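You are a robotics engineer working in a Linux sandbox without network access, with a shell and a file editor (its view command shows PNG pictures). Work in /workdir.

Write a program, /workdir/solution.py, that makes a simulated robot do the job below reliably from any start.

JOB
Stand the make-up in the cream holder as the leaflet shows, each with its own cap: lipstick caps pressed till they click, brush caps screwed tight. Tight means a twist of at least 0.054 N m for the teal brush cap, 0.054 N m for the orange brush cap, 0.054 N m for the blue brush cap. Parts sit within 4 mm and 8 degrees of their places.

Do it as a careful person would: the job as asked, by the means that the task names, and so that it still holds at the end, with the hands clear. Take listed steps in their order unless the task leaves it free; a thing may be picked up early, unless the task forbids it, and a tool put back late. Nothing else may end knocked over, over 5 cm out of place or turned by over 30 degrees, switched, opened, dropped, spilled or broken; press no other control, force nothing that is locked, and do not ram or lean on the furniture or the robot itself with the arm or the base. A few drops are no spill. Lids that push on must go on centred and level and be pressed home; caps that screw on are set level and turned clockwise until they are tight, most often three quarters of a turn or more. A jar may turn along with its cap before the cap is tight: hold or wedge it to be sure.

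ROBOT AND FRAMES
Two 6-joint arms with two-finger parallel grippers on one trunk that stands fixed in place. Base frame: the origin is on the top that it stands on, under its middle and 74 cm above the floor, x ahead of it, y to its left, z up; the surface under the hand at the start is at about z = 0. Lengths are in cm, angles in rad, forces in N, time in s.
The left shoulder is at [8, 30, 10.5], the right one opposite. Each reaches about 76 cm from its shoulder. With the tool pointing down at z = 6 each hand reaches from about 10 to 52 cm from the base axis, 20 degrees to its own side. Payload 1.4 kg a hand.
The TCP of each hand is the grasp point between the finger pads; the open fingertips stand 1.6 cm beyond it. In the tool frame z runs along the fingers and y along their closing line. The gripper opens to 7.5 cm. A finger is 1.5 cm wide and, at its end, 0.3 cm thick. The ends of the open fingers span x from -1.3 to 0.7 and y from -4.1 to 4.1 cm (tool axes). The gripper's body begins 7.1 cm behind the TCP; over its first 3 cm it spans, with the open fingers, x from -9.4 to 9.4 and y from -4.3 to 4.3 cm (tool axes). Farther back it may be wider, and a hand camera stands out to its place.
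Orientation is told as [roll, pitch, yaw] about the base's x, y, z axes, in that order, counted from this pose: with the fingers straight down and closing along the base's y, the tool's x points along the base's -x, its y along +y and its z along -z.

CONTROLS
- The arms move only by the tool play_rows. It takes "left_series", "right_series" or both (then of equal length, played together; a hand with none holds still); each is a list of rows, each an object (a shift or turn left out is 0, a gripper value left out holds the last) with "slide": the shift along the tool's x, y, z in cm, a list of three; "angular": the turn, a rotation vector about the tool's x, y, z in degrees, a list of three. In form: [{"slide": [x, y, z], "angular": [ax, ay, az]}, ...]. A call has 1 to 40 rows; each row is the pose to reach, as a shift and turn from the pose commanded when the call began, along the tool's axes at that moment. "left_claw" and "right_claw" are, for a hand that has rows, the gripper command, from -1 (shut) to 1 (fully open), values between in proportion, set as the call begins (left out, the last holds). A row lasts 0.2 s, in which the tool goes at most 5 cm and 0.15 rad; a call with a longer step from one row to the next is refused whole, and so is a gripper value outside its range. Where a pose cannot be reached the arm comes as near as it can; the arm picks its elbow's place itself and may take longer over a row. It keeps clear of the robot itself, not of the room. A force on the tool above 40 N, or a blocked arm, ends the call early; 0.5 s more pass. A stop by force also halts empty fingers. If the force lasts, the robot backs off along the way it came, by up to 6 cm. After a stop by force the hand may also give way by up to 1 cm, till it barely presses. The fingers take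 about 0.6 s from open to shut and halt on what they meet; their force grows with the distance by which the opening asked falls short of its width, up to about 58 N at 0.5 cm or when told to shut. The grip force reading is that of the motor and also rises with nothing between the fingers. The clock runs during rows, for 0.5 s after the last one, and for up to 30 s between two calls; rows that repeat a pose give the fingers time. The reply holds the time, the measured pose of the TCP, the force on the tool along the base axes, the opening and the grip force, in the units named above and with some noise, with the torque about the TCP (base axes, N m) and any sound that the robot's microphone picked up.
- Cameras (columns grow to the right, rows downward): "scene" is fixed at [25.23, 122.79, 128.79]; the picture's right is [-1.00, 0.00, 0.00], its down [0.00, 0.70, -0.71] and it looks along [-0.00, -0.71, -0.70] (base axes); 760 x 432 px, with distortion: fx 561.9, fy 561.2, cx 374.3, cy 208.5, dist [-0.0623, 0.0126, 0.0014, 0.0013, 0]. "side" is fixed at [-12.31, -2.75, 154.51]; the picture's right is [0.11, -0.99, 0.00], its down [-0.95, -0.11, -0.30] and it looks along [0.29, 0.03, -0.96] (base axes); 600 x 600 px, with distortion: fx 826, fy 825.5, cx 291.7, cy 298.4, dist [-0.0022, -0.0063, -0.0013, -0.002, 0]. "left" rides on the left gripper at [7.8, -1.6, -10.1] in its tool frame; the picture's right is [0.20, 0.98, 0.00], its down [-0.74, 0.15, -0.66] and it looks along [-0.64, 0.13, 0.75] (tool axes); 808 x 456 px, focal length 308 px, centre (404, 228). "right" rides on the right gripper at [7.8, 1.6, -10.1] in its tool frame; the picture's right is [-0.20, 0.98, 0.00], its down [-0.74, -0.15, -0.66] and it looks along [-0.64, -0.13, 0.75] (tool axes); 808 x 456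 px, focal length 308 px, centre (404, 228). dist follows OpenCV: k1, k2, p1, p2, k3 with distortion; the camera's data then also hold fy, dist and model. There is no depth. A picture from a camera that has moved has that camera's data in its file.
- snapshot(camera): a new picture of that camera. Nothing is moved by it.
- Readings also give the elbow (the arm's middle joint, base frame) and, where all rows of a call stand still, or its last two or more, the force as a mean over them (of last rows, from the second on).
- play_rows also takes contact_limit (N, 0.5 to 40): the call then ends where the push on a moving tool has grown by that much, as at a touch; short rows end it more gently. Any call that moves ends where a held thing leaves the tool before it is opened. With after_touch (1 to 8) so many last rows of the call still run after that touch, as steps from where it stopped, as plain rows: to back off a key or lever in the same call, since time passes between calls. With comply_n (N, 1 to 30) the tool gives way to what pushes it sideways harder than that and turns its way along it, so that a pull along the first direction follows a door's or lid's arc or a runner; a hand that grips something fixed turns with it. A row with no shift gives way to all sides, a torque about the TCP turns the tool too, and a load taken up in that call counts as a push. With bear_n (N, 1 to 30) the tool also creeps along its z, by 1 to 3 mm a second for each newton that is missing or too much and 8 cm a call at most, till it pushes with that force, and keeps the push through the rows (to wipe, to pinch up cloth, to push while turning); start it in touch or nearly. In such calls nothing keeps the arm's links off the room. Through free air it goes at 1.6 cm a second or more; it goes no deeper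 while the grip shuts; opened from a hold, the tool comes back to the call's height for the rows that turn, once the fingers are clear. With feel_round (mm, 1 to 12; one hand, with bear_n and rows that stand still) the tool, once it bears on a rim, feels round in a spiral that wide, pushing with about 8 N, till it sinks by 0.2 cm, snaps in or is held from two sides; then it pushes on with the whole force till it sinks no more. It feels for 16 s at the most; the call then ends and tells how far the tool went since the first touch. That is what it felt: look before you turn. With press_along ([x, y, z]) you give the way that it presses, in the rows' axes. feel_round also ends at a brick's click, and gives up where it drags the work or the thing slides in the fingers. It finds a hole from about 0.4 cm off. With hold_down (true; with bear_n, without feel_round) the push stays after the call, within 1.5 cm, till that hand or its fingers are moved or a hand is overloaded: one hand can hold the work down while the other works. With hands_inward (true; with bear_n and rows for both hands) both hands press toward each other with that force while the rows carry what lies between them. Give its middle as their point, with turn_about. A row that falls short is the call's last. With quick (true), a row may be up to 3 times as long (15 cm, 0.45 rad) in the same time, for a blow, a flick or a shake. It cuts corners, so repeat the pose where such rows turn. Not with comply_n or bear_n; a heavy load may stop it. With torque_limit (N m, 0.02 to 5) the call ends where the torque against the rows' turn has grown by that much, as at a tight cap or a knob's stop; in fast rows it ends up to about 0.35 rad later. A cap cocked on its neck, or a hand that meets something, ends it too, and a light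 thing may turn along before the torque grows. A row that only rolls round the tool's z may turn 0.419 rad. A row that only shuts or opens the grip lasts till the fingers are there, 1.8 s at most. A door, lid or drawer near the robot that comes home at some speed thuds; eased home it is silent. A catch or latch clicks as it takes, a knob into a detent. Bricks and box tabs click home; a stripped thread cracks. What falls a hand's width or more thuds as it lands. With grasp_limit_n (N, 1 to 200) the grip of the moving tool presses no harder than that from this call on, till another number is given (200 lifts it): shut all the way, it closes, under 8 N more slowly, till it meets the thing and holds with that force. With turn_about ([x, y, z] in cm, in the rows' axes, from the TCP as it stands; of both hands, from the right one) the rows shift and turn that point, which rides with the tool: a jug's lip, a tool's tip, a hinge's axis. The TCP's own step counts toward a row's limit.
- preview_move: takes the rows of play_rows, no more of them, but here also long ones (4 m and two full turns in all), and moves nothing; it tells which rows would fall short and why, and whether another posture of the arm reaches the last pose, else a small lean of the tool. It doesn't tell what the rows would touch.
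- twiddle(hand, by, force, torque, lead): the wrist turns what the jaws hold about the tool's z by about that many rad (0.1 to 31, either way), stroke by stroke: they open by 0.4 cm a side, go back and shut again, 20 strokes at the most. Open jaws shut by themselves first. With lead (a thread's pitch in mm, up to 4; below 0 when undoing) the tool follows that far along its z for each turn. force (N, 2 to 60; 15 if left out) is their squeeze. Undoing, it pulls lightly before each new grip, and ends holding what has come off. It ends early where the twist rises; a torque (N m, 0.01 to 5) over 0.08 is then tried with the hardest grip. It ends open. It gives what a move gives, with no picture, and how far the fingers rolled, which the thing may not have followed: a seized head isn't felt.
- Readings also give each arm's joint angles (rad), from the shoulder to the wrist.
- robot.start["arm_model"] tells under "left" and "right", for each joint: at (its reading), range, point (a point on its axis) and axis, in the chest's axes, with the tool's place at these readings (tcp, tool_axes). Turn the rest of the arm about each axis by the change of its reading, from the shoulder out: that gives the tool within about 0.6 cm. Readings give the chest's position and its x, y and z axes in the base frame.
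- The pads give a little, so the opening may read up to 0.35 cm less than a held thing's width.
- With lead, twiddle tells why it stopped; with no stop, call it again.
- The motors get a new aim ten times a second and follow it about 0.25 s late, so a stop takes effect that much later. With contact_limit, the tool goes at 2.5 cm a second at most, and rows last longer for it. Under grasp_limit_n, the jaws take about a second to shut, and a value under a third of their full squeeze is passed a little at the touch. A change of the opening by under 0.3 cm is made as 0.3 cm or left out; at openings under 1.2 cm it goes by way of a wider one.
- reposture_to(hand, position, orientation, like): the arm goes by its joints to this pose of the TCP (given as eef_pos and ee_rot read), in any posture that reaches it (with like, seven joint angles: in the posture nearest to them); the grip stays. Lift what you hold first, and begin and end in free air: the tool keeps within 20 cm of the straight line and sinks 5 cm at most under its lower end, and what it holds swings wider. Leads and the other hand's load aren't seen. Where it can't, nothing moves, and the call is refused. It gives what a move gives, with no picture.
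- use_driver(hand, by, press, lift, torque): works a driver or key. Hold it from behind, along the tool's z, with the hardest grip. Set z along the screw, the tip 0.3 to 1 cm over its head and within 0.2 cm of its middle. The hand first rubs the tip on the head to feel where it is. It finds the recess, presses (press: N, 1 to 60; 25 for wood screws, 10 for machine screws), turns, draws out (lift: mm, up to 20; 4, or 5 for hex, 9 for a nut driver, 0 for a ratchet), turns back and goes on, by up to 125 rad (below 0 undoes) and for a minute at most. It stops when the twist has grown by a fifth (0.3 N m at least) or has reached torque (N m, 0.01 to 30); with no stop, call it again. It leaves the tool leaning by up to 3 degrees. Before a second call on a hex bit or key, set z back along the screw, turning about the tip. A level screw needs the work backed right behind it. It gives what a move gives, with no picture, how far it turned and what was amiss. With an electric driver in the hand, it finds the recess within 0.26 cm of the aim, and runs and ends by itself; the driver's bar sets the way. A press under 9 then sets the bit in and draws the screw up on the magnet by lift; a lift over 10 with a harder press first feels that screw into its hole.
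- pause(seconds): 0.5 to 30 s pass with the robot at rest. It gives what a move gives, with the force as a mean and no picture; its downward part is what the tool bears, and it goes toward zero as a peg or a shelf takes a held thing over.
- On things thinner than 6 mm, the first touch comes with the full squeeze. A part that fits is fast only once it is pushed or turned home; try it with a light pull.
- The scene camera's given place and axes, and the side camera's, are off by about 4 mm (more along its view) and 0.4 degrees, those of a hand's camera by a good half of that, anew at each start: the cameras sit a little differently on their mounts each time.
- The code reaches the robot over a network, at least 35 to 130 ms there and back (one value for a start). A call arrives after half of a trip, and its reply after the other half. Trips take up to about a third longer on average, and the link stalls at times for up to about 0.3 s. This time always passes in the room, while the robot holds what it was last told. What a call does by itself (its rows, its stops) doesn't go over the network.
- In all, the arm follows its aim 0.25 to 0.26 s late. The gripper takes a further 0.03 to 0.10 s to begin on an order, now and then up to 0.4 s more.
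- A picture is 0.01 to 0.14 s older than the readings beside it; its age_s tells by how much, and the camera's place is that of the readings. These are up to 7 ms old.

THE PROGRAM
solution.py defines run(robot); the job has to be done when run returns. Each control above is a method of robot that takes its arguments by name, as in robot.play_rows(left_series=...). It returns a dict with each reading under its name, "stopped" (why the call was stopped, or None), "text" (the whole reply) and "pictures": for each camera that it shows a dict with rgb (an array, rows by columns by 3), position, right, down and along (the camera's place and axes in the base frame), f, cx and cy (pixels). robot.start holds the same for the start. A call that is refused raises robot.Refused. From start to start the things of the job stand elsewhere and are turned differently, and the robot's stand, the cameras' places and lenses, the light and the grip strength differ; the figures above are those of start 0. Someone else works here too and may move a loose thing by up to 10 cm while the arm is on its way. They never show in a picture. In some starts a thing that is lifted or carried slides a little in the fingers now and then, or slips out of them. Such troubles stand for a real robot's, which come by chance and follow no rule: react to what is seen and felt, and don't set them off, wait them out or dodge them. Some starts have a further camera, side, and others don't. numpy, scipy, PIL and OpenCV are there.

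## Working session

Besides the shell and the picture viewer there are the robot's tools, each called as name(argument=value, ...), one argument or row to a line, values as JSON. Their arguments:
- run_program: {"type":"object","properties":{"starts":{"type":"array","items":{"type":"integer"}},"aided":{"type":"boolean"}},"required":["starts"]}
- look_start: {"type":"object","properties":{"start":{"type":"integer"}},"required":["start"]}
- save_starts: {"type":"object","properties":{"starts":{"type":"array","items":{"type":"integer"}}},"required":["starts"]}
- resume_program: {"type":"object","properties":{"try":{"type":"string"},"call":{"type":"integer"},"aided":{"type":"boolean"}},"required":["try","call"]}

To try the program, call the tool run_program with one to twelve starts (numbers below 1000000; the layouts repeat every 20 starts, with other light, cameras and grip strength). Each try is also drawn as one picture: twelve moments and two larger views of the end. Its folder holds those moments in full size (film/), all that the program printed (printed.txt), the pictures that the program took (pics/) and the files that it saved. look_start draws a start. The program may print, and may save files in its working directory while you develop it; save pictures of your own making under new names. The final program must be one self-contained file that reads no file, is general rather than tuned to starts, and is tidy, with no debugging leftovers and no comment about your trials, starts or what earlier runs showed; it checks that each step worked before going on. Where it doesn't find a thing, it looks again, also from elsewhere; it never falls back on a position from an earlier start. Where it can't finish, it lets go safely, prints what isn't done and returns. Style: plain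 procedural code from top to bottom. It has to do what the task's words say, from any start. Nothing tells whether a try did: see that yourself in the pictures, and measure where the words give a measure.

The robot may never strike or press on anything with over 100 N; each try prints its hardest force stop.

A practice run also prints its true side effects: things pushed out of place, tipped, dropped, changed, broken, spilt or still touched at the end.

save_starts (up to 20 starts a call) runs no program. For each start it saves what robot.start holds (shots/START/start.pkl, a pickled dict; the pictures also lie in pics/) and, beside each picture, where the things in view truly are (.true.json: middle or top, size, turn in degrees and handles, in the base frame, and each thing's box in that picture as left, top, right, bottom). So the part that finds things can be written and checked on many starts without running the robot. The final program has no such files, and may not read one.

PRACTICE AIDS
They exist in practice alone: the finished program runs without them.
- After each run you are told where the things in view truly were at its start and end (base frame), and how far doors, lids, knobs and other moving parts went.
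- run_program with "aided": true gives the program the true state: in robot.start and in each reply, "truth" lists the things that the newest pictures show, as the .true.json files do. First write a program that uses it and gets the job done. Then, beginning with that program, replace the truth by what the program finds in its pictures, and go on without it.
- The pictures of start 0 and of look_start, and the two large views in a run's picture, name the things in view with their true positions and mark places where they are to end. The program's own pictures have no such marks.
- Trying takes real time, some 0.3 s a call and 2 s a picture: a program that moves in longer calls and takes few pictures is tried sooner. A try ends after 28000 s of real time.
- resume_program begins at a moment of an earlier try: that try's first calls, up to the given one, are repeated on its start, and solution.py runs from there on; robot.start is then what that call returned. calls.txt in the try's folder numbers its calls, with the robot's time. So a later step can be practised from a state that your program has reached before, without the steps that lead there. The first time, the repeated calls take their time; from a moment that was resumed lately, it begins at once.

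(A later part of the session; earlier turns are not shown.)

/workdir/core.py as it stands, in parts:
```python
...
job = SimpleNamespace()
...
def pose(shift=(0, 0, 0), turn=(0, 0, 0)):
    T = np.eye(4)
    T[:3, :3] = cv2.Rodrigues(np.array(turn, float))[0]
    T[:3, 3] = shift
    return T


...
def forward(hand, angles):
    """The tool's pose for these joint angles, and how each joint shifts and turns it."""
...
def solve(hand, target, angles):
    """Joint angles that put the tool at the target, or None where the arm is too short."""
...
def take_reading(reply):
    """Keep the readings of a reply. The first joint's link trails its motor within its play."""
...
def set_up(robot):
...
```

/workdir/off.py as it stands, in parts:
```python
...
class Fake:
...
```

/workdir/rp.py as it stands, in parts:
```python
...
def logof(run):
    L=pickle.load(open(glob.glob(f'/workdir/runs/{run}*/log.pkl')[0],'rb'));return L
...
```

```bash
cd /workdir && grep -n "" runs/009_start4/notes.txt | sed 's/^[0-9]*://' | awk '/grasp teal brush/{f=1} f' | cut -c1-420
```

```text
[97] grasp teal brush cap [0.1 1.4 8. ]
[99]    look r [-0.09  0.08  0.19] [ 0.1 -0.2  0. ] tebru:0.80 blbru:0.79 orbru:0.78
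[101]    look r [-0.01 -0.03  0.  ] [-0. -0. -0.] tebru:0.77 blbru:0.76 orbru:0.75
[101] steer [0.06 0.04 0.07] 0.2
[102] down None
[103]    look r [-0.01  0.02 -0.02] [ 0.1 -0.   0. ] tebru:0.75 blbru:0.79 orbru:0.80
[103] steer [0.11 0.05 0.36] 0.2
[105]    look r [0.01 0.01 0.03] [-0.  -0.1  0. ] tebru:0.81 blbru:0.88 orbru:0.75
[105] steer [ 0.01  0.02 -0.11] 0.1
[106] grip 1.79 18.7
[107]    look r [0.   0.02 0.  ] [ 0. -0.  0.] tebru:0.87 blbru:0.82 orbru:0.80
[109]    look r [ 0.03 -0.01  0.01] [-0.  -0.1  0. ] tebru:1.00 blbru:0.84 orbru:0.79
[109] in hand [ 0.01 -0.01 -0.01] [-0.2 -0.3 -0. ]
[111]    look r [ 0.06 -0.32 -0.67] [-1.4  0.5  0. ] hohol:0.86 tebot:0.97 tebru:0.97 blbot:0.00 orbot:0.84 relip:0.50 pilip:0.91 pulip:0.69
[113]    look r [0.02 0.   0.03] [ 0.  -0.1  0. ] hohol:0.85 tebot:0.97 tebru:0.93 blbot:0.00 orbot:0.93 relip:0.63 pilip:0.84 pulip:0.70
[113] steer [-0.24  0.14 -0.18] 0.4
[115]    look r [-0.06  0.04 -0.05] [0.  0.1 0. ] hohol:0.86 tebot:0.92 tebru:0.90 blbot:0.00 relip:0.68 pilip:0.84 pulip:0.72
[115] steer [ 0.25 -0.22  0.29] 0.5
[117]    look r [ 0.06 -0.05  0.01] [-0.  -0.  -0.1] hohol:0.87 tebot:0.96 tebru:0.90 blbot:0.00 orbot:0.91 relip:0.73 pilip:0.80 pulip:0.69
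[117] steer [ 0.11 -0.08 -0.21] 0.3
[119]    look r [ 0.1  -0.09 -0.  ] [-0.   0.  -0.2] hohol:0.86 tebot:0.94 tebru:0.90 blbot:0.00 orbot:0.84 relip:0.73 pilip:0.84 pulip:0.68
[119] steer [-0.06  0.11  0.22] 0.3
[121]    look r [-0.02  0.03  0.01] [0.1 0.  0.1] hohol:0.86 tebot:0.96 tebru:0.93 blbot:0.00 orbot:0.93 relip:0.75 pilip:0.84 pulip:0.66
[121] steer [ 0.01 -0.   -0.04] 0.2
[123]    look r [-0.02 -0.01 -0.04] [-0.1  0.1  0. ] hohol:0.88 tebot:0.95 tebru:0.76 blbot:0.00 relip:0.69 pilip:0.85 pulip:0.66
[123] steer [0.05 0.04 0.31] 0.5
[125]    look r [-0.1   0.09  0.03] [0.1 0.  0.2] hohol:0.87 tebot:0.89 tebru:0.86 blbot:0.00 relip:0.70 pilip:0.81 pulip:0.65
[125] steer [-0.02 -0.08 -0.17] 0.5
[127]    look r [0.01 0.   0.01] [ 0. -0.  0.] hohol:0.87 tebot:0.94 tebru:0.83 blbot:0.00 relip:0.73 pilip:0.84 pulip:0.70
[127] steer [ 0.08  0.03 -0.23] 0.2
[129]    look r [ 0.08 -0.06  0.01] [ 0.  -0.  -0.1] hohol:0.87 tebot:0.92 tebru:0.80 blbot:0.00 relip:0.73 pilip:0.79 pulip:0.66
[129] steer [-0.07 -0.02 -0.03] 0.2
[130] REPLY play_rows stopped in row 4 (right hand): the force on the tool changed by as much as was asked; the commanded pose now lies on the row's line, as far along as the tool got ["stopped in row 4 (right hand): the force on the tool changed by as much as was asked; the commanded pose now lies on the row's line, as far along as the tool got"]
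[130] down stopped in row 4 (right hand): the force on the tool changed by as much as was asked; the commanded pose now lies on the row's line, as far along as the tool got (array([ 0.1, -0.3,  0.4]), array([-0.02,  0.02, -0.03]), 1.79, 19.0)
[131]    look r [-0.02 -0.02 -0.02] [-0.1  0.   0. ] hohol:0.87 tebot:0.89 tebru:0.80 blbot:0.00 relip:0.75 pilip:0.79 pulip:0.70
[131] at (array([0.01, 0.06, 1.22]), np.float64(0.2))
[131] release at [0.01 0.06 1.22] 0.2
[133]    look r [0.01 0.01 0.01] [ 0. -0. -0.] hohol:0.87 tebot:0.89 tebru:0.55 blbot:0.00 relip:0.75 pilip:0.82 pulip:0.68
[135]    look r [0.01 0.01 0.01] [ 0. -0. -0.] hohol:0.87 tebot:0.86 tebru:0.62 blbot:0.00 relip:0.71 pilip:0.81 pulip:0.71
[135] seated [ 0.01 -0.01  0.14] [-0.2  0.2  0. ]
[137]    look r [-0.01  0.04 -0.01] [ 0. -0. -0.] hohol:0.89 tebot:0.93 tebru:0.64 blbot:0.00 relip:0.76 pilip:0.84 pulip:0.73
[137] steer [-0.09 -0.01 -0.2 ] 3.8
[138] REPLY play_rows None ['right hand out of reach, approached as far as the arm can: row 4 (row 4: joint 4 at its end (1 is at the shoulder); short by 0.3 cm and 0.017 rad)']
[139]    look r [ 0.03  0.02 -0.01] [ 0.  -0.1 -0. ] hohol:0.88 tebot:0.86 tebru:0.51 blbot:0.00 relip:0.78 pilip:0.84 pulip:0.67
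[139] steer [0.01 0.18 0.38] 0.3
[140] REPLY play_rows None ['right hand out of reach, approached as far as the arm can: row 1 (row 1: joint 4 at its end (1 is at the shoulder); short by 0.3 cm and 0.0 rad)']
[141]    look r [-0.    0.01 -0.02] [-0.  0. -0.] hohol:0.87 tebot:0.88 tebru:0.53 blbot:0.00 relip:0.77 pilip:0.84 pulip:0.64
[141] steer [0.02 0.18 0.35] 0.3
[142] REPLY play_rows None ['right hand out of reach, approached as far as the arm can: row 1 (row 1: joint 4 at its end (1 is at the shoulder); short by 0.3 cm and 0.0 rad)']
[143]    look r [ 0.02 -0.06 -0.03] [-0.1  0.  -0. ] hohol:0.89 tebot:0.82 tebru:0.53 blbot:0.00 relip:0.75 pilip:0.84 pulip:0.70
[143] steer [-0.06  0.09 -0.02] 0.7
[144] REPLY twiddle None ['fingers rolled: 1.763', 'strokes: 5']
[144] tw (array([0.2, 0.3, 1.1]), array([ 0.01, -0.01,  0.01]), 7.49, 0.1)
[145]    look r [0.16 0.14 0.17] [-0.2 -0.3 -0. ] hohol:0.84 tebot:0.97 tebru:0.47 blbot:0.46 relip:0.94
[145] at (array([ 0.04, -0.06, -0.05]), np.float64(1.3)) -73.26603472260241
[146] REPLY twiddle None ['fingers rolled: 0.192', 'strokes: 3']
[146] tw (array([ 0.9, -0.1,  0.5]), array([-0.01,  0.01,  0.01]), 7.5, 0.1)
[147]    look r [-0.03  0.01  0.02] [0.1 0.1 0. ] hohol:0.88 tebot:0.74 tebru:0.50 relip:1.00
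[147] at (array([ 0.11, -0.12, -0.11]), np.float64(1.9)) -73.25618406248306
[148] grasp blue brush cap [ 0.1 11.2  8. ]
[150]    look r [0.1  0.17 0.25] [ 0.3 -0.5  0. ] blbot:0.00 blbru:0.77 orbru:0.81
[152]    look r [ 0.   -0.05  0.04] [ 0.  -0.1 -0.1] blbot:0.00 blbru:0.84 orbru:0.84
[152] steer [ 0.04 -0.02 -0.17] 0.4
[153] down None
[154]    look r [ 0.01  0.02 -0.02] [ 0.  -0.1  0. ] blbot:0.00 blbru:0.75 orbru:0.81
[154] steer [0.03 0.04 0.1 ] 0.4
[155] grip 1.79 20.4
[156]    look r [-0.01  0.02  0.  ] [0. 0. 0.] blbot:0.00 blbru:0.93 orbru:0.83
[158]    look r [ 0. -0.  0.] [ 0. -0. -0.] blbot:0.00 blbru:1.00 orbru:0.86
[158] in hand [ 0.01 -0.01 -0.  ] [-0.4 -0.1  0. ]
[160]    look r [-0.02 -0.04 -0.24] [-0.2  0.4  0.1] hohol:0.86 tebot:0.82 tebru:0.51 blbot:0.00 blbru:1.00 orbot:0.85 orbru:0.77 relip:0.74 pilip:0.84 pulip:0.68
[162]    look r [ 0.   -0.03 -0.03] [-0. -0.  0.] hohol:0.90 tebot:0.86 tebru:0.44 blbot:0.00 blbru:1.00 orbot:0.84 orbru:0.87 relip:0.76 pulip:0.68
[162] steer [-0.02  0.11  0.24] 0.5
[164]    look r [-0.04  0.03 -0.01] [0. 0. 0.] hohol:0.90 tebot:0.89 tebru:0.51 blbot:0.00 blbru:1.00 orbot:0.86 orbru:0.80 relip:0.78 pulip:0.69
[164] steer [-0.08 -0.03  0.13] 0.4
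[166]    look r [ 0.02 -0.02  0.02] [ 0.  -0.1  0. ] hohol:0.87 tebot:0.91 tebru:0.53 blbot:0.00 blbru:1.00 orbot:0.81 orbru:0.81 relip:0.77 pulip:0.65
[166] steer [ 0.07 -0.05  0.03] 0.1
[168]    look r [ 0.03 -0.05 -0.01] [ 0.  -0.  -0.1] hohol:0.86 tebot:0.91 tebru:0.52 blbot:0.00 blbru:1.00 orbot:0.84 orbru:0.83 relip:0.81 pulip:0.71
[168] steer [-0.03 -0.04  0.06] 0.1
[170]    look r [ 0.02 -0.02 -0.01] [-0.1 -0.   0. ] hohol:0.90 tebot:0.85 tebru:0.64 blbot:0.00 blbru:0.79 orbot:0.82 orbru:0.71 relip:0.83 pulip:0.59
[170] steer [ 0.07 -0.02 -0.07] 0.2
[172]    look r [ 0.02 -0.03  0.02] [ 0.  -0.  -0.1] hohol:0.90 tebot:0.91 tebru:0.63 blbot:0.00 blbru:0.82 orbot:0.83 orbru:0.77 relip:0.78 pulip:0.54
[172] steer [ 0.04  0.02 -0.14] 0.4
[173] REPLY play_rows stopped in row 5 (right hand): the force on the tool changed by as much as was asked; the commanded pose now lies on the row's line, as far along as the tool got ["stopped in row 5 (right hand): the force on the tool changed by as much as was asked; the commanded pose now lies on the row's line, as far along as the tool got"]
[173] down stopped in row 5 (right hand): the force on the tool changed by as much as was asked; the commanded pose now lies on the row's line, as far along as the tool got (array([0.2, 0.4, 0.3]), array([-0.02,  0.03,  0.  ]), 1.76, 17.9)
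[174]    look r [-0.01  0.02 -0.01] [ 0.  -0.   0.1] hohol:0.91 tebot:0.89 tebru:0.64 blbot:0.00 blbru:0.75 orbot:0.82 orbru:0.79 relip:0.79 pulip:0.60
[174] at (array([-0.04, -0.13,  1.27]), np.float64(3.3))
[175] turn 0 1 (array([ 0.6, -0.1, -1.3]), array([ 0.01, -0.02,  0.02]), 1.76, 17.2) 10.66
[176] turn 0 2 (array([1.1, 0.8, 1.3]), array([0.04, 0.01, 0.01]), 1.76, 17.6) 10.66
[177] turn 0 3 (array([-0.7, -0.9, -0.5]), array([0.03, 0.01, 0.04]), 1.76, 17.4) 10.75
[178] turn 0 4 (array([0.3, 1.2, 0.4]), array([-0.01, -0.04,  0.  ]), 1.76, 17.3) 10.71
[179]    look r [0.01 0.2  0.06] [ 0.2 -0.2 -0. ] hohol:0.83 blbot:0.00 blbru:0.75 relid:0.65 pilid:0.95 pulid:0.89
[179] at (array([-0.39,  0.04,  1.27]), np.float64(3.5)) -73.25275201654516
[182]    look r [-0.03 -0.17 -0.05] [-0.4  0.1 -0. ] hohol:0.84 tebot:0.94 tebru:0.63 blbot:0.00 blbru:0.00 orbot:0.80 orbru:0.79 relip:0.80 pulip:0.56
[182] open at (array([-0.34, -0.02,  1.29]), np.float64(3.7))
[184] turn 1 1 (array([-1.6, -1.1, -0.6]), array([ 0.  , -0.02,  0.01]), 0.0, 12.8) 10.74
[185] turn 1 2 (array([0.9, 1. , 0.5]), array([0.05, 0.04, 0.03]), 0.0, 12.5) 10.9
[186] turn 1 3 (array([-1.2, -0.8, -0.8]), array([-0.01, -0.03, -0.03]), 0.0, 12.0) 10.88
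[187] turn 1 4 (array([0.6, 2.1, 1.5]), array([-0.04, -0.02, -0.03]), 0.0, 12.5) 10.87
[188]    look r [0.04 0.09 0.08] [ 0.2 -0.2 -0.1] hohol:0.75 blbot:0.00 blbru:0.00 orbru:1.00 relid:0.81 pilid:0.89 pulid:0.87
[188] at (array([-0.54,  0.14,  1.36]), np.float64(3.6)) -73.29077098423052
[191]    look r [-0.03 -0.08 -0.05] [-0.1  0.1  0. ] hohol:0.84 tebot:0.94 tebru:0.70 blbot:0.00 blbru:0.00 orbot:0.78 orbru:0.84 relip:0.83 pulip:0.62
[191] open at (array([-0.46,  0.08,  1.4 ]), np.float64(3.6))
[193] turn 2 1 (array([-0.8,  0. , -0.1]), array([ 0.03,  0.02, -0.01]), 0.0, 30.1) 10.83
[194] turn 2 2 (array([ 0.8, -0.1,  0.8]), array([-0.04,  0.  ,  0.03]), 0.0, 30.0) 10.91
[195] turn 2 3 (array([4.9, 2.1, 1.1]), array([0.04, 0.06, 0.01]), 0.0, 29.9) 11.06
[196] turn 2 4 (array([0.6, 0.9, 1.1]), array([0.01, 0.03, 0.01]), 0.0, 30.3) 11.08
[197]    look r [0.04 0.13 0.03] [ 0.2 -0.1 -0.1] hohol:0.75 blbot:0.00 blbru:0.00 relid:0.71 pilid:0.95 pulid:0.84
[197] at (array([-0.57,  0.37,  1.52]), np.float64(3.1)) -73.28072841388872
[200]    look r [-0.01 -0.13 -0.03] [-0.1  0.1  0.2] hohol:0.85 tebot:0.99 tebru:0.68 blbot:0.00 blbru:0.00 orbot:0.79 orbru:0.82 relip:0.81 pulip:0.62
[200] open at (array([-0.57,  0.37,  1.5 ]), np.float64(3.1))
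[202] turn 3 1 (array([0.1, 0.7, 0.1]), array([-0.02, -0.01, -0.02]), 0.0, 39.7) 10.92
[203] turn 3 2 (array([1.4, 1.3, 0.5]), array([ 0.  ,  0.02, -0.02]), 0.0, 39.3) 11.09
[204] turn 3 3 (array([-1.5, -0.6, -0.2]), array([ 0.02, -0.01,  0.01]), 0.0, 40.2) 11.01
[205] turn 3 4 (array([ 0.8,  0.1, -0.7]), array([-0.01, -0.02,  0.01]), 0.0, 39.8) 11.04
[206]    look r [0.03 0.14 0.02] [ 0.2 -0.1 -0.1] hohol:0.77 blbot:0.00 blbru:0.00 relid:0.68 pilid:0.98 pulid:0.89
[206] at (array([-0.49,  0.51,  1.53]), np.float64(3.1)) -73.26212810345972
[209]    look r [-0.04 -0.09  0.  ] [-0.2  0.   0. ] hohol:0.86 tebot:0.94 tebru:0.68 blbot:0.00 blbru:0.00 orbot:0.80 orbru:0.87 relip:0.83 pulip:0.64
[209] open at (array([-0.49,  0.45,  1.52]), np.float64(3.0))
[211] turn 4 1 (array([-2.9, -1.3, -0.6]), array([ 0.  , -0.05,  0.  ]), 0.0, 29.7) 11.09
[212] turn 4 2 (array([-3.3, -3.7, -2.1]), array([0.07, 0.03, 0.02]), 0.0, 30.7) 11.25
[213] turn 4 3 (array([0.4, 1.8, 0.2]), array([-0.02, -0.01,  0.  ]), 0.0, 30.2) 11.25
[214] turn 4 4 (array([ 0.4,  0.5, -0.8]), array([ 0.01, -0.01, -0.01]), 0.0, 29.1) 11.29
[215]    look r [ 0.11  0.09 -0.  ] [ 0.2 -0.1 -0.1] hohol:0.78 blbot:0.00 blbru:0.00 relid:0.67 pilid:0.96 pulid:0.86
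[215] at (array([-0.3 ,  0.68,  1.58]), np.float64(3.5)) -73.26943051703623
[218]    look r [-0.1  -0.09  0.01] [-0.2  0.1  0.1] hohol:0.86 tebot:0.97 tebru:0.70 blbot:0.00 blbru:0.00 orbot:0.81 orbru:0.85 relip:0.83 pulip:0.68
[218] open at (array([-0.3 ,  0.67,  1.56]), np.float64(3.5))
[219] release at [-0.3   0.67  1.56] 3.5
[221]    look r [ 0.02 -0.01  0.01] [ 0.  -0.  -0.1] hohol:0.87 tebot:0.94 tebru:0.68 blbot:0.00 blbru:0.00 orbot:0.80 orbru:0.82 relip:0.80 pulip:0.59
[223]    look r [-0.    0.   -0.01] [0. 0. 0.] hohol:0.85 tebot:0.97 tebru:0.68 blbot:0.00 blbru:0.00 orbot:0.81 orbru:0.89 relip:0.87 pulip:0.62
[223] seated [0. 0. 0.] [0. 0. 0.]
[224] grasp red lipstick cap [ 0.  15.4  4. ]
[226]    look r [0.22 0.1  0.07] [ 0.5 -0.3  0. ] hohol:0.78 tebot:0.51 blbot:0.00 blbru:0.00 orbru:0.81 relid:0.84 pilid:0.98 pulid:0.84
[228]    look r [ 0.01  0.01 -0.01] [0. 0. 0.] hohol:0.72 blbot:0.00 blbru:0.00 relid:0.79 pilid:0.94 pulid:0.80
[228] steer [ 0.04 -0.07  0.19] 0.2
[229] down None
[230]    look r [-0.02 -0.03  0.01] [ 0.  -0.1  0.1] hohol:0.70 blbot:0.00 blbru:0.00 relid:0.82 pilid:0.94 pulid:0.81
[230] steer [-0.03 -0.08 -0.2 ] 0.4
[231] grip 1.92 20.0
[232]    look r [-0.   -0.   -0.03] [ 0.  0. -0.] hohol:0.69 blbot:0.00 blbru:0.00 relid:0.95 pilid:0.97 pulid:0.76
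[234]    look r [ 0.    0.03 -0.  ] [ 0.1 -0.   0.1] hohol:0.72 blbot:0.00 blbru:0.00 relid:1.00 pilid:0.98 pulid:0.78
[234] in hand [ 0.13 -0.03  0.12] [-0.4  0.1 -0. ]
[236]    look r [-0.12 -0.23 -0.24] [-1.   0.1 -0.2] hohol:0.80 tebru:0.00 blbot:0.00 blbru:0.00 orbot:0.72 relip:0.83 relid:1.00 pilip:0.81 pulip:0.67
[238]    look r [-0.02 -0.05 -0.06] [-0.2  0.   0.1] hohol:0.81 blbot:0.00 blbru:0.00 orbot:0.79 relip:0.80 relid:0.83 pilip:0.83 pulip:0.66
[238] steer [-0.12  0.17  0.23] 0.7
[240]    look r [-0.04  0.02 -0.  ] [0.  0.  0.1] hohol:0.83 tebru:0.48 blbot:0.00 blbru:0.00 orbot:0.76 relip:0.82 relid:0.86 pilip:0.88 pulip:0.67
[240] steer [ 0.14 -0.07  0.03] 0.3
[242]    look r [0.   0.01 0.02] [ 0. -0. -0.] hohol:0.83 tebru:0.56 blbot:0.00 blbru:0.00 orbot:0.79 relip:0.82 relid:0.81 pilip:0.82 pulip:0.72
[242] steer [ 0.1  -0.12 -0.06] 0.5
[244]    look r [ 0.08 -0.07 -0.  ] [-0.  -0.  -0.2] hohol:0.82 tebru:0.65 blbot:0.00 blbru:0.00 orbot:0.71 relip:0.81 relid:0.81 pilip:0.79 pulip:0.64
[244] steer [-0.01  0.07  0.14] 0.3
[246]    look r [ 0.01 -0.   -0.01] [-0.  0.  0.] hohol:0.82 blbot:0.00 blbru:0.00 orbot:0.73 relip:0.94 relid:0.81 pilip:0.81 pulip:0.70
[246] steer [-0.06  0.03 -0.04] 0.1
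[248]    look r [-0.06  0.02  0.02] [0.  0.1 0.1] hohol:0.83 blbot:0.00 blbru:0.00 orbot:0.76 relip:0.91 relid:0.89 pilip:0.83 pulip:0.69
[248] steer [ 0.07 -0.07  0.05] 0.4
[250]    look r [-0.02  0.03 -0.02] [0.  0.  0.1] hohol:0.81 blbot:0.00 blbru:0.00 orbot:0.75 relip:0.89 relid:0.92 pilip:0.77 pulip:0.68
[250] steer [ 0.05 -0.02 -0.06] 0.1
[251] down None (array([-0.4,  1.1,  0.2]), array([-0.04,  0.04,  0.  ]), 1.92, 19.9)
[252]    look r [ 0.   -0.02  0.  ] [-0.  -0.   0.1] hohol:0.83 blbot:0.00 blbru:0.00 orbot:0.78 relip:0.84 relid:0.67 pilip:0.69 pulip:0.65
[252] at (array([ 0.05, -0.01,  0.58]), np.float64(0.8))
[253] press (array([0.4, 0.6, 0.2]), array([ 0.01,  0.02, -0.04]), 1.92, 19.7) (array([0.05, 0.03, 0.4 ]), np.float64(0.8))
[254] press (array([-0.1,  0.7,  0.2]), array([ 0.  ,  0.  , -0.02]), 1.92, 19.9) (array([0.05, 0.  , 0.15]), np.float64(0.8))
[255] press (array([0.1, 1. , 2.1]), array([-0.01,  0.02, -0.01]), 1.92, 20.2) (array([0.06, 0.02, 0.03]), np.float64(0.8))
[256] press (array([1.3, 2.3, 6.1]), array([-0.01,  0.04,  0.01]), 1.92, 20.3) (array([0.05, 0.01, 0.01]), np.float64(0.8))
[257] press (array([1.5, 0.8, 4.1]), array([ 0.01,  0.03, -0.02]), 1.92, 20.5) (array([0.05, 0.01, 0.  ]), np.float64(1.1))
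[258] press (array([0.7, 1.5, 6.5]), array([-0.02,  0.02, -0.01]), 1.92, 20.3) (array([ 0.05,  0.02, -0.02]), np.float64(1.1))
[259] press (array([0.1, 1.1, 5.7]), array([-0.02, -0.02,  0.  ]), 1.92, 20.0) (array([ 0.05,  0.01, -0.01]), np.float64(1.5))
[260] press (array([1.1, 2.1, 7.3]), array([-0.01,  0.03,  0.02]), 1.92, 20.5) (array([ 0.05,  0.01, -0.02]), np.float64(1.6))
[261] press (array([-0.5,  1.6,  6.8]), array([-0.01,  0.03, -0.02]), 1.92, 20.2) (array([ 0.04,  0.04, -0.02]), np.float64(1.7))
[262]    look r [-0.   -0.03  0.05] [ 0. -0. -0.] hohol:0.82 blbot:0.00 blbru:0.00 orbot:0.77 relid:0.69 pilip:0.71 pulip:0.70
[262] at (array([ 0.07, -0.29, -0.02]), np.float64(5.4))
[262] release at [ 0.07 -0.29 -0.02] 5.4
[264]    look r [-0.02  0.   -0.02] [0. 0. 0.] hohol:0.81 blbot:0.00 blbru:0.00 orbot:0.86 relid:0.67 pilip:0.50 pulip:0.81
[266]    look r [ 0.11 -0.06 -0.01] [ 0.  -0.  -0.2] hohol:0.83 tebot:0.78 tebru:0.67 blbot:0.00 blbru:0.00 orbot:0.77 relid:0.78 pilip:0.71 pulip:0.64
[266] seated [-0.03 -0.03  0.  ] [ 0.   1.5 -0. ]
```

```bash
cd /workdir && awk '/grasp blue bottle/{f=1} /grasp red lipstick /{f=0} f' runs/009_start4/notes.txt | cut -c1-220; cat runs/009_start4/printed.txt | tail -5; tail -3 runs/009_start4/calls.txt | cut -c1-300
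```

```text
[48] grasp blue bottle [ 0.3 16.3 12. ]
[50]    look l [ 0.08 -0.17  0.42] [-0.4 -0.5 -0.2] blbot:0.90 orbot:0.69
[52]    look l [0.05 0.   0.03] [-0.1 -0.   0. ] blbot:0.85 orbot:0.55
[52] steer [-0.1   0.07 -0.17] 0.6
[53] down None
[54]    look l [ 0.    0.02 -0.01] [-0.2 -0.1  0. ] blbot:0.80 orbot:0.68
[54] steer [-0.04 -0.11  0.06] 0.4
[56]    look l [-0.01 -0.03 -0.01] [-0.1 -0.  -0. ] blbot:0.85 orbot:0.72
[56] steer [ 0.03 -0.06  0.18] 0.4
[57] grip 2.75 19.1
[58]    look l [-0.    0.   -0.01] [-0. -0.  0.] blbot:0.79 orbot:0.73
[60]    look l [ 0.02 -0.01  0.01] [-0. -0.  0.] blbot:0.79 orbot:0.73
[60] in hand [-0.04 -0.02  0.01] [-0.5 -0.1  0.1]
[62]    look l [-0.04  0.23 -0.75] [1.5 0.3 0.1] hohol:0.97 blbot:0.76 relid:0.68 pilid:0.92 pulid:0.89
[64]    look l [ 0.06  0.04 -0.04] [ 0.  -0.1  0. ] hohol:0.98 blbot:0.78 relid:0.71 pilid:0.90 pulid:0.92
[64] steer [0.16 0.05 0.63] 1.3
[66]    look l [0.04 0.01 0.03] [-0.  -0.1  0.1] hohol:0.98 blbot:0.80 relid:0.70 pilid:0.94 pulid:0.88
[66] steer [-0.03 -0.1  -0.06] 0.2
[68]    look l [-0.01 -0.02  0.03] [-0.  -0.1 -0.1] hohol:1.00 blbot:0.79 relid:0.74 pilid:0.92 pulid:0.89
[68] steer [-0.12  0.03 -0.39] 0.4
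[70]    look l [-0.07 -0.03 -0.02] [ 0.   0.  -0.1] hohol:0.98 blbot:0.81 relid:0.68 pilid:0.88 pulid:0.89
[70] steer [-0.05 -0.04  0.05] 0.1
[71] insert None
[72]    look l [ 0.01 -0.03  0.02] [-0.  -0.1 -0. ] hohol:0.92 blbot:0.67 relid:0.72 pilid:0.88 pulid:0.89
[72] release at [-0.04  0.03  1.61] 0.9
[74]    look l [ 0.01 -0.01  0.  ] [-0.  0.  0.] hohol:0.87 blbot:0.00 orbru:1.00 relid:0.74 pilid:1.00 pulid:0.89
[76]    look l [-0.    0.04 -0.02] [0.1 0.  0. ] hohol:0.79 blbot:0.00 orbru:1.00 relid:0.68 pilid:0.91 pulid:0.88
[76] seated [0. 0. 0.] [0. 0. 0.]
265 565.3 s play_rows
266 565.4 s snapshot
267 570.3 s play_rows
```

```bash
cd /workdir && python rp.py 009 64 70 72 74 121 123 131 133 145 && python - <<'E'
from rp import *
L=logof('009')
for i in (69,71,73,130,132,144,146): 
    n,k,o=L[i];print(i,n,{a:(b if 'series' not in a else [np.round(r['slide'],2).tolist() for r in b][-3:]) for a,b in k.items()},[o[h+x] for h in ('left' if i<100 else 'right',) for x in('_eef_pos','_wrist_force','_gripper_width')],o['t'])
E
```

```text
69 play_rows {'left_series': [[0.13, -0.14, 0.41], [0.12, -0.08, 0.35], [0.13, -0.1, 0.37]]} [[36.13, -6.83, 7.93], [1.3, 0.8, 0.0], 2.75] 96.3
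71 play_rows {'left_series': [[0.51, 0.03, 2.3], [0.57, 0.02, 2.59], [0.57, 0.02, 2.59]], 'contact_limit': 10} [[36.13, -6.72, 6.96], [3.1, -2.8, 8.7], 2.75] 98.9
73 play_rows {'left_series': [[0.0, 0.0, 0.0], [0.0, 0.0, 0.0]], 'left_claw': 0.06666666666666665} [[36.0, -6.64, 7.0], [-1.5, 1.9, -1.0], 3.95] 100.7
130 play_rows {'right_series': [[0.24, 0.12, 1.63], [0.26, 0.13, 1.81], [0.26, 0.13, 1.81]], 'contact_limit': 6} [[33.25, 3.54, 9.49], [0.1, -0.3, 0.4], 1.79] 182.2
132 play_rows {'right_series': [[0.0, 0.0, 0.0], [0.0, 0.0, 0.0]], 'right_claw': -0.17333333333333345} [[33.26, 3.53, 9.48], [-0.1, -0.1, -0.9], 3.09] 183.8
144 twiddle {'hand': 'right', 'by': 12, 'force': 15, 'torque': 0.075, 'lead': 2} [[33.06, 3.54, 6.23], [0.2, 0.3, 1.1], 7.49] 304.1
146 twiddle {'hand': 'right', 'by': 12, 'force': 15, 'torque': 0.075, 'lead': 2} [[33.18, 3.47, 6.06], [0.9, -0.1, 0.5], 7.5] 380.2
```

View /workdir/v/a.png

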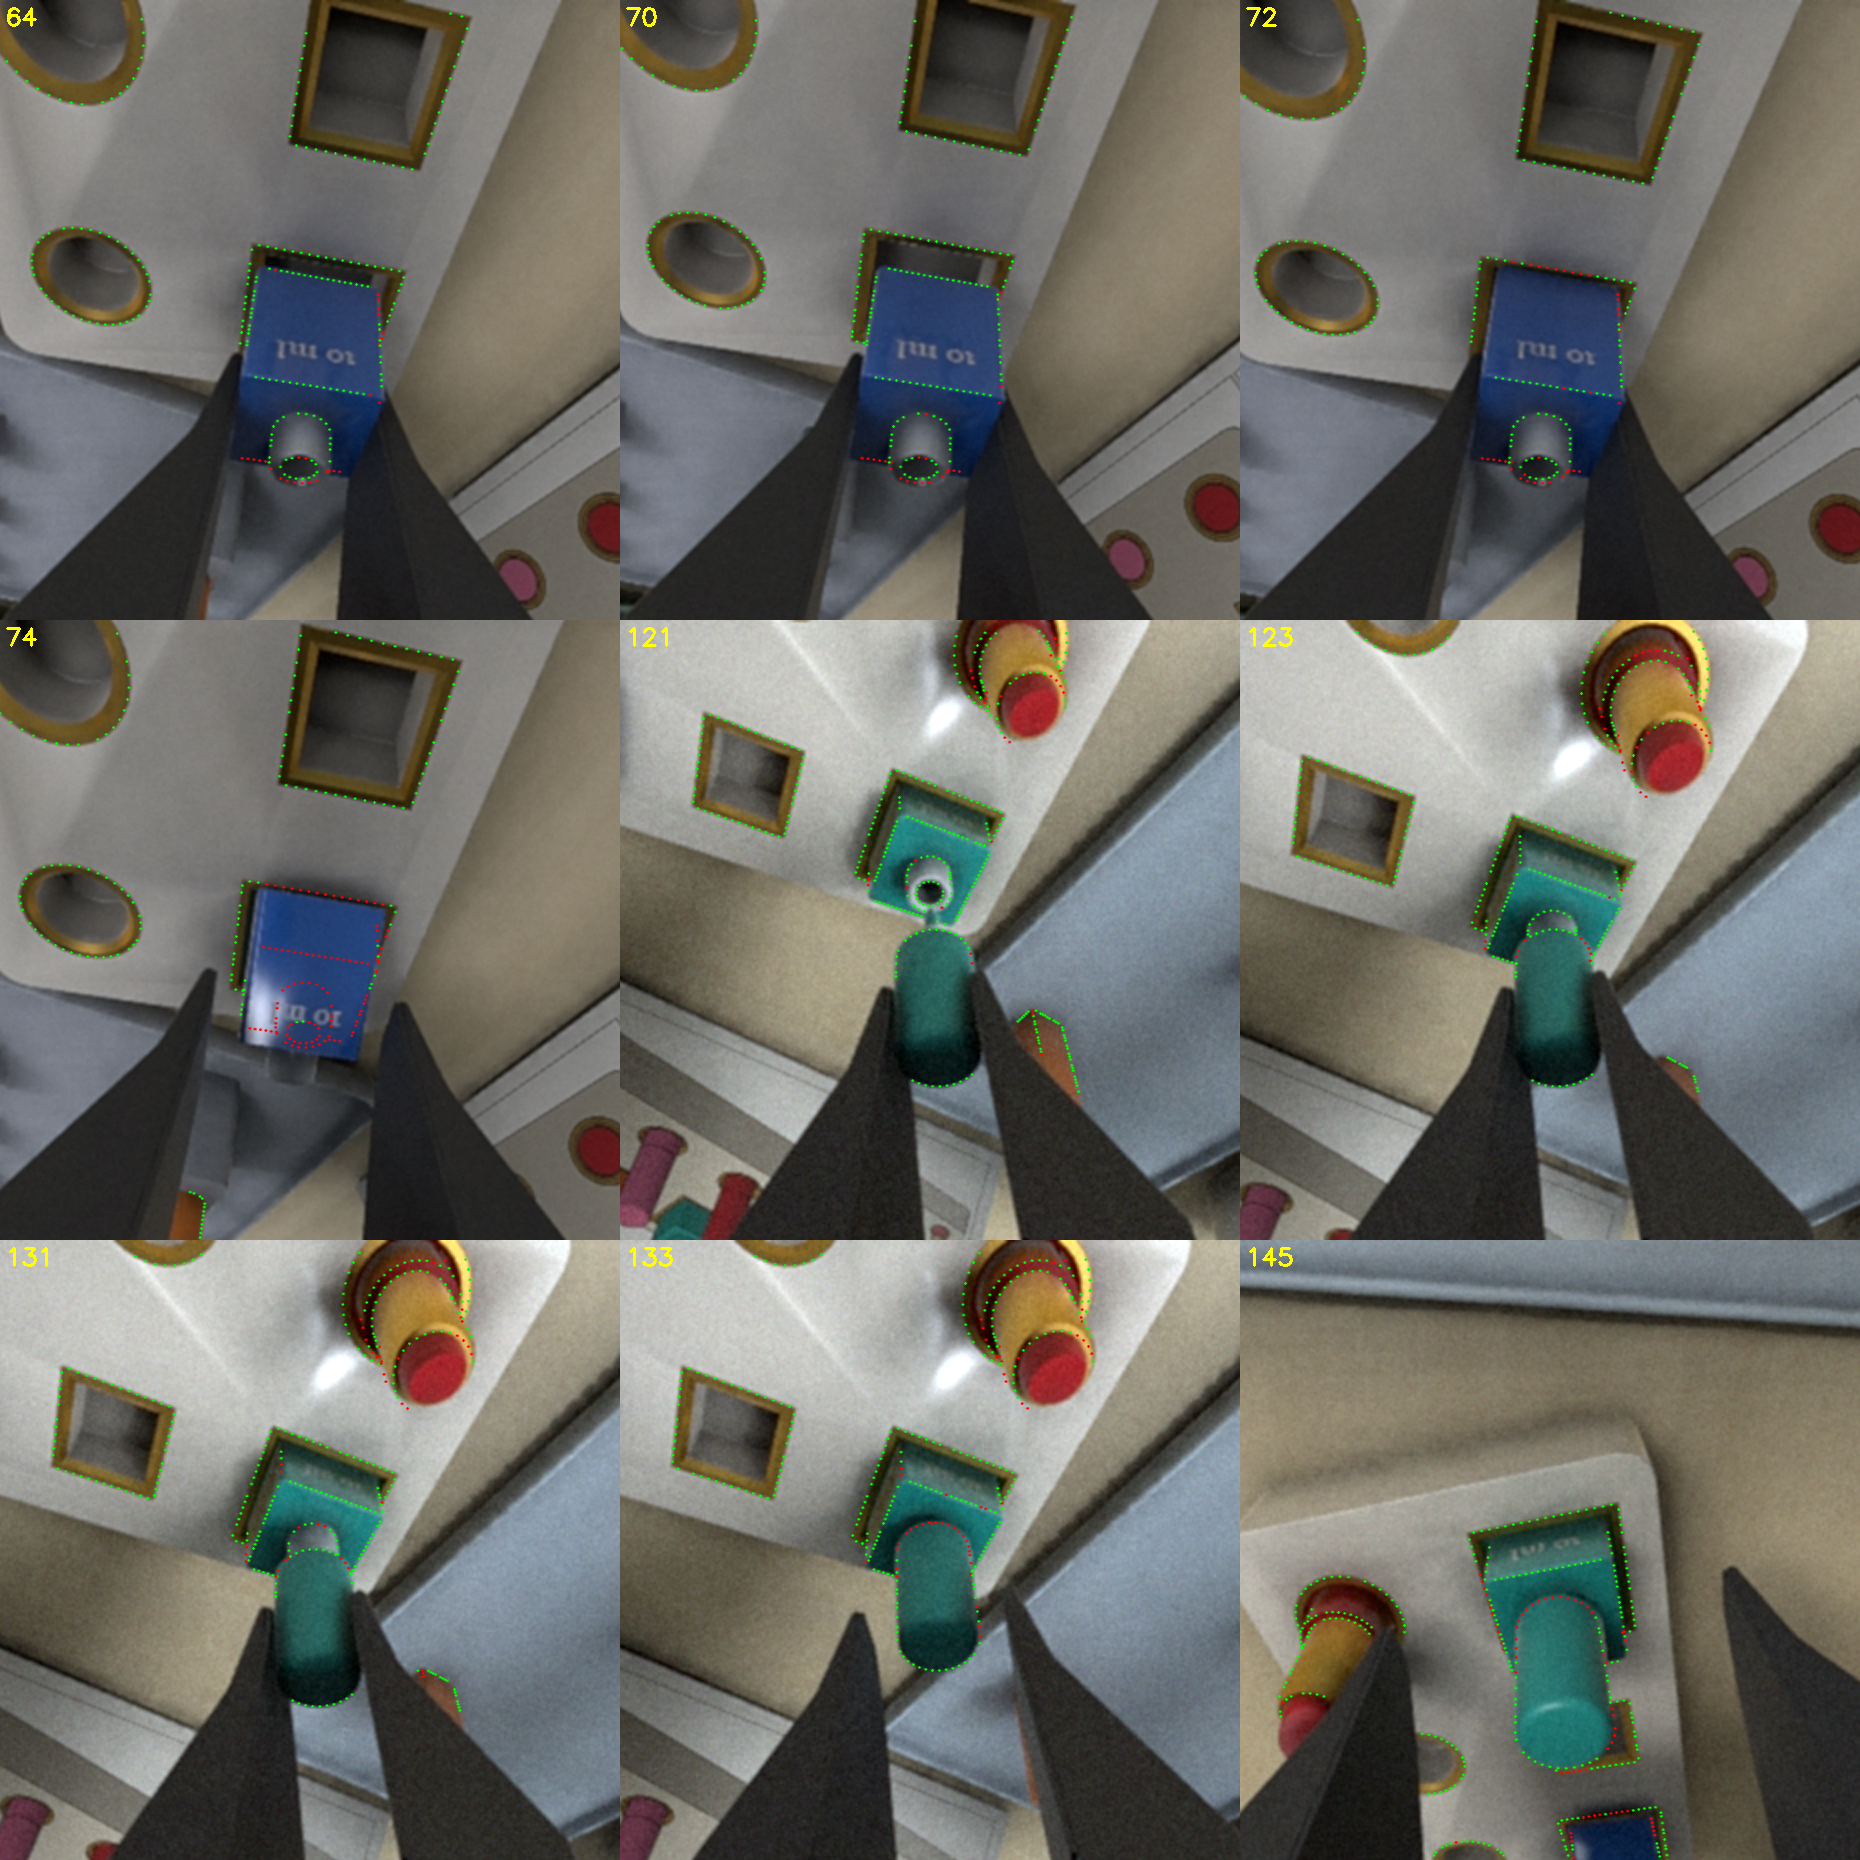

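```bash
cd /workdir && cat > t15.py <<'E'
from rp import *
from off import *
L=logof('009')
print({k:v for k,v in L[144][2].items() if not k.startswith(('left','chest')) and k!='text'});print(L[144][2]['text'][-500:]);print([L[i][2]['t'] for i in range(141,148)])
R=Fake(L[0][2]);set_up(R)
h='right';a=job.arms[h];take_reading(L[251][2]);lag=np.zeros(6)
for i in range(253,262):
    n,k,o=L[i];q0=a.angles;T0=a.read;r=k[h+'_series'][-1]
    qc=solve(h,T0@pose(r['slide'],np.radians(r['angular'])),q0);take_reading(o);lag+=qc-a.angles
    J=forward(h,a.angles)[1];tau=J.T@np.r_[np.array(o[h+'_wrist_force'])/100,o[h+'_torque']]
    print(i,np.degrees(lag).round(2),tau.round(2),o[h+'_wrist_force'])
for i in (71,):
    h='left';a=job.arms[h];take_reading(L[69][2]);n,k,o=L[i];q0=a.angles;T0=a.read;r=k[h+'_series'][-1]
    qc=solve(h,T0@pose(r['slide'],np.radians(r['angular'])),q0);take_reading(o);J=forward(h,a.angles)[1];print(np.degrees(qc-a.angles).round(2),(J.T@np.r_[np.array(o[h+'_wrist_force'])/100,o[h+'_torque']]).round(2))
E
python t15.py; ls runs/009_start4/film | head -20
```

```text
{'stopped': None, 't': 304.1, 'right_eef_pos': [33.06, 3.54, 6.23], 'right_ee_rot': [0.03, -0.012, -1.246], 'right_wrist_force': [0.2, 0.3, 1.1], 'right_mean force': [0.39, 0.44, 0.17], 'right_torque': [0.01, -0.01, 0.01], 'right_gripper_width': 7.49, 'right_gripper_force': 0.1, 'right_joint angles': [0.812, 0.532, 0.0, 1.396, 1.194, 1.595, 2.058], 'right_elbow': [16.6, -18.81, 33.33], 'fingers rolled': 1.763, 'strokes': 5, 'pictures': {}}
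1]
left_elbow: [3.3, 29.99, 36.51]
right_eef_pos: [33.06, 3.54, 6.23]
right_ee_rot: [0.03, -0.012, -1.246]
right_wrist_force: [0.2, 0.3, 1.1]
right_mean force: [0.39, 0.44, 0.17]
right_torque: [0.01, -0.01, 0.01]
right_gripper_width: 7.49
right_gripper_force: 0.1
right_joint angles: [0.812, 0.532, 0.0, 1.396, 1.194, 1.595, 2.058]
right_elbow: [16.6, -18.81, 33.33]
chest position: [0.01, -0.01, 10.49]
chest axes: [[1.0, 0.0, 0.0], [0.0, 1.0, 0.0], [0.0, 0.0, 1.0]]
fingers rolled: 1.763
strokes: 5
00_0s.png
01_17s.png
02_38s.png
03_67s.png
04_90s.png
05_109s.png
06_133s.png
07_160s.png
08_190s.png
09_422s.png
10_497s.png
11_570s.pngTraceback (most recent call last):
  File "/workdir/t15.py", line 4, in <module>
    print({k:v for k,v in L[144][2].items() if not k.startswith(('left','chest')) and k!='text'});print(L[144][2]['text'][-500:]);print([L[i][2]['t'] for i in range(141,148)])
                                                                                                                                         ~~~~~~~^^^^^
KeyError: 't'
```

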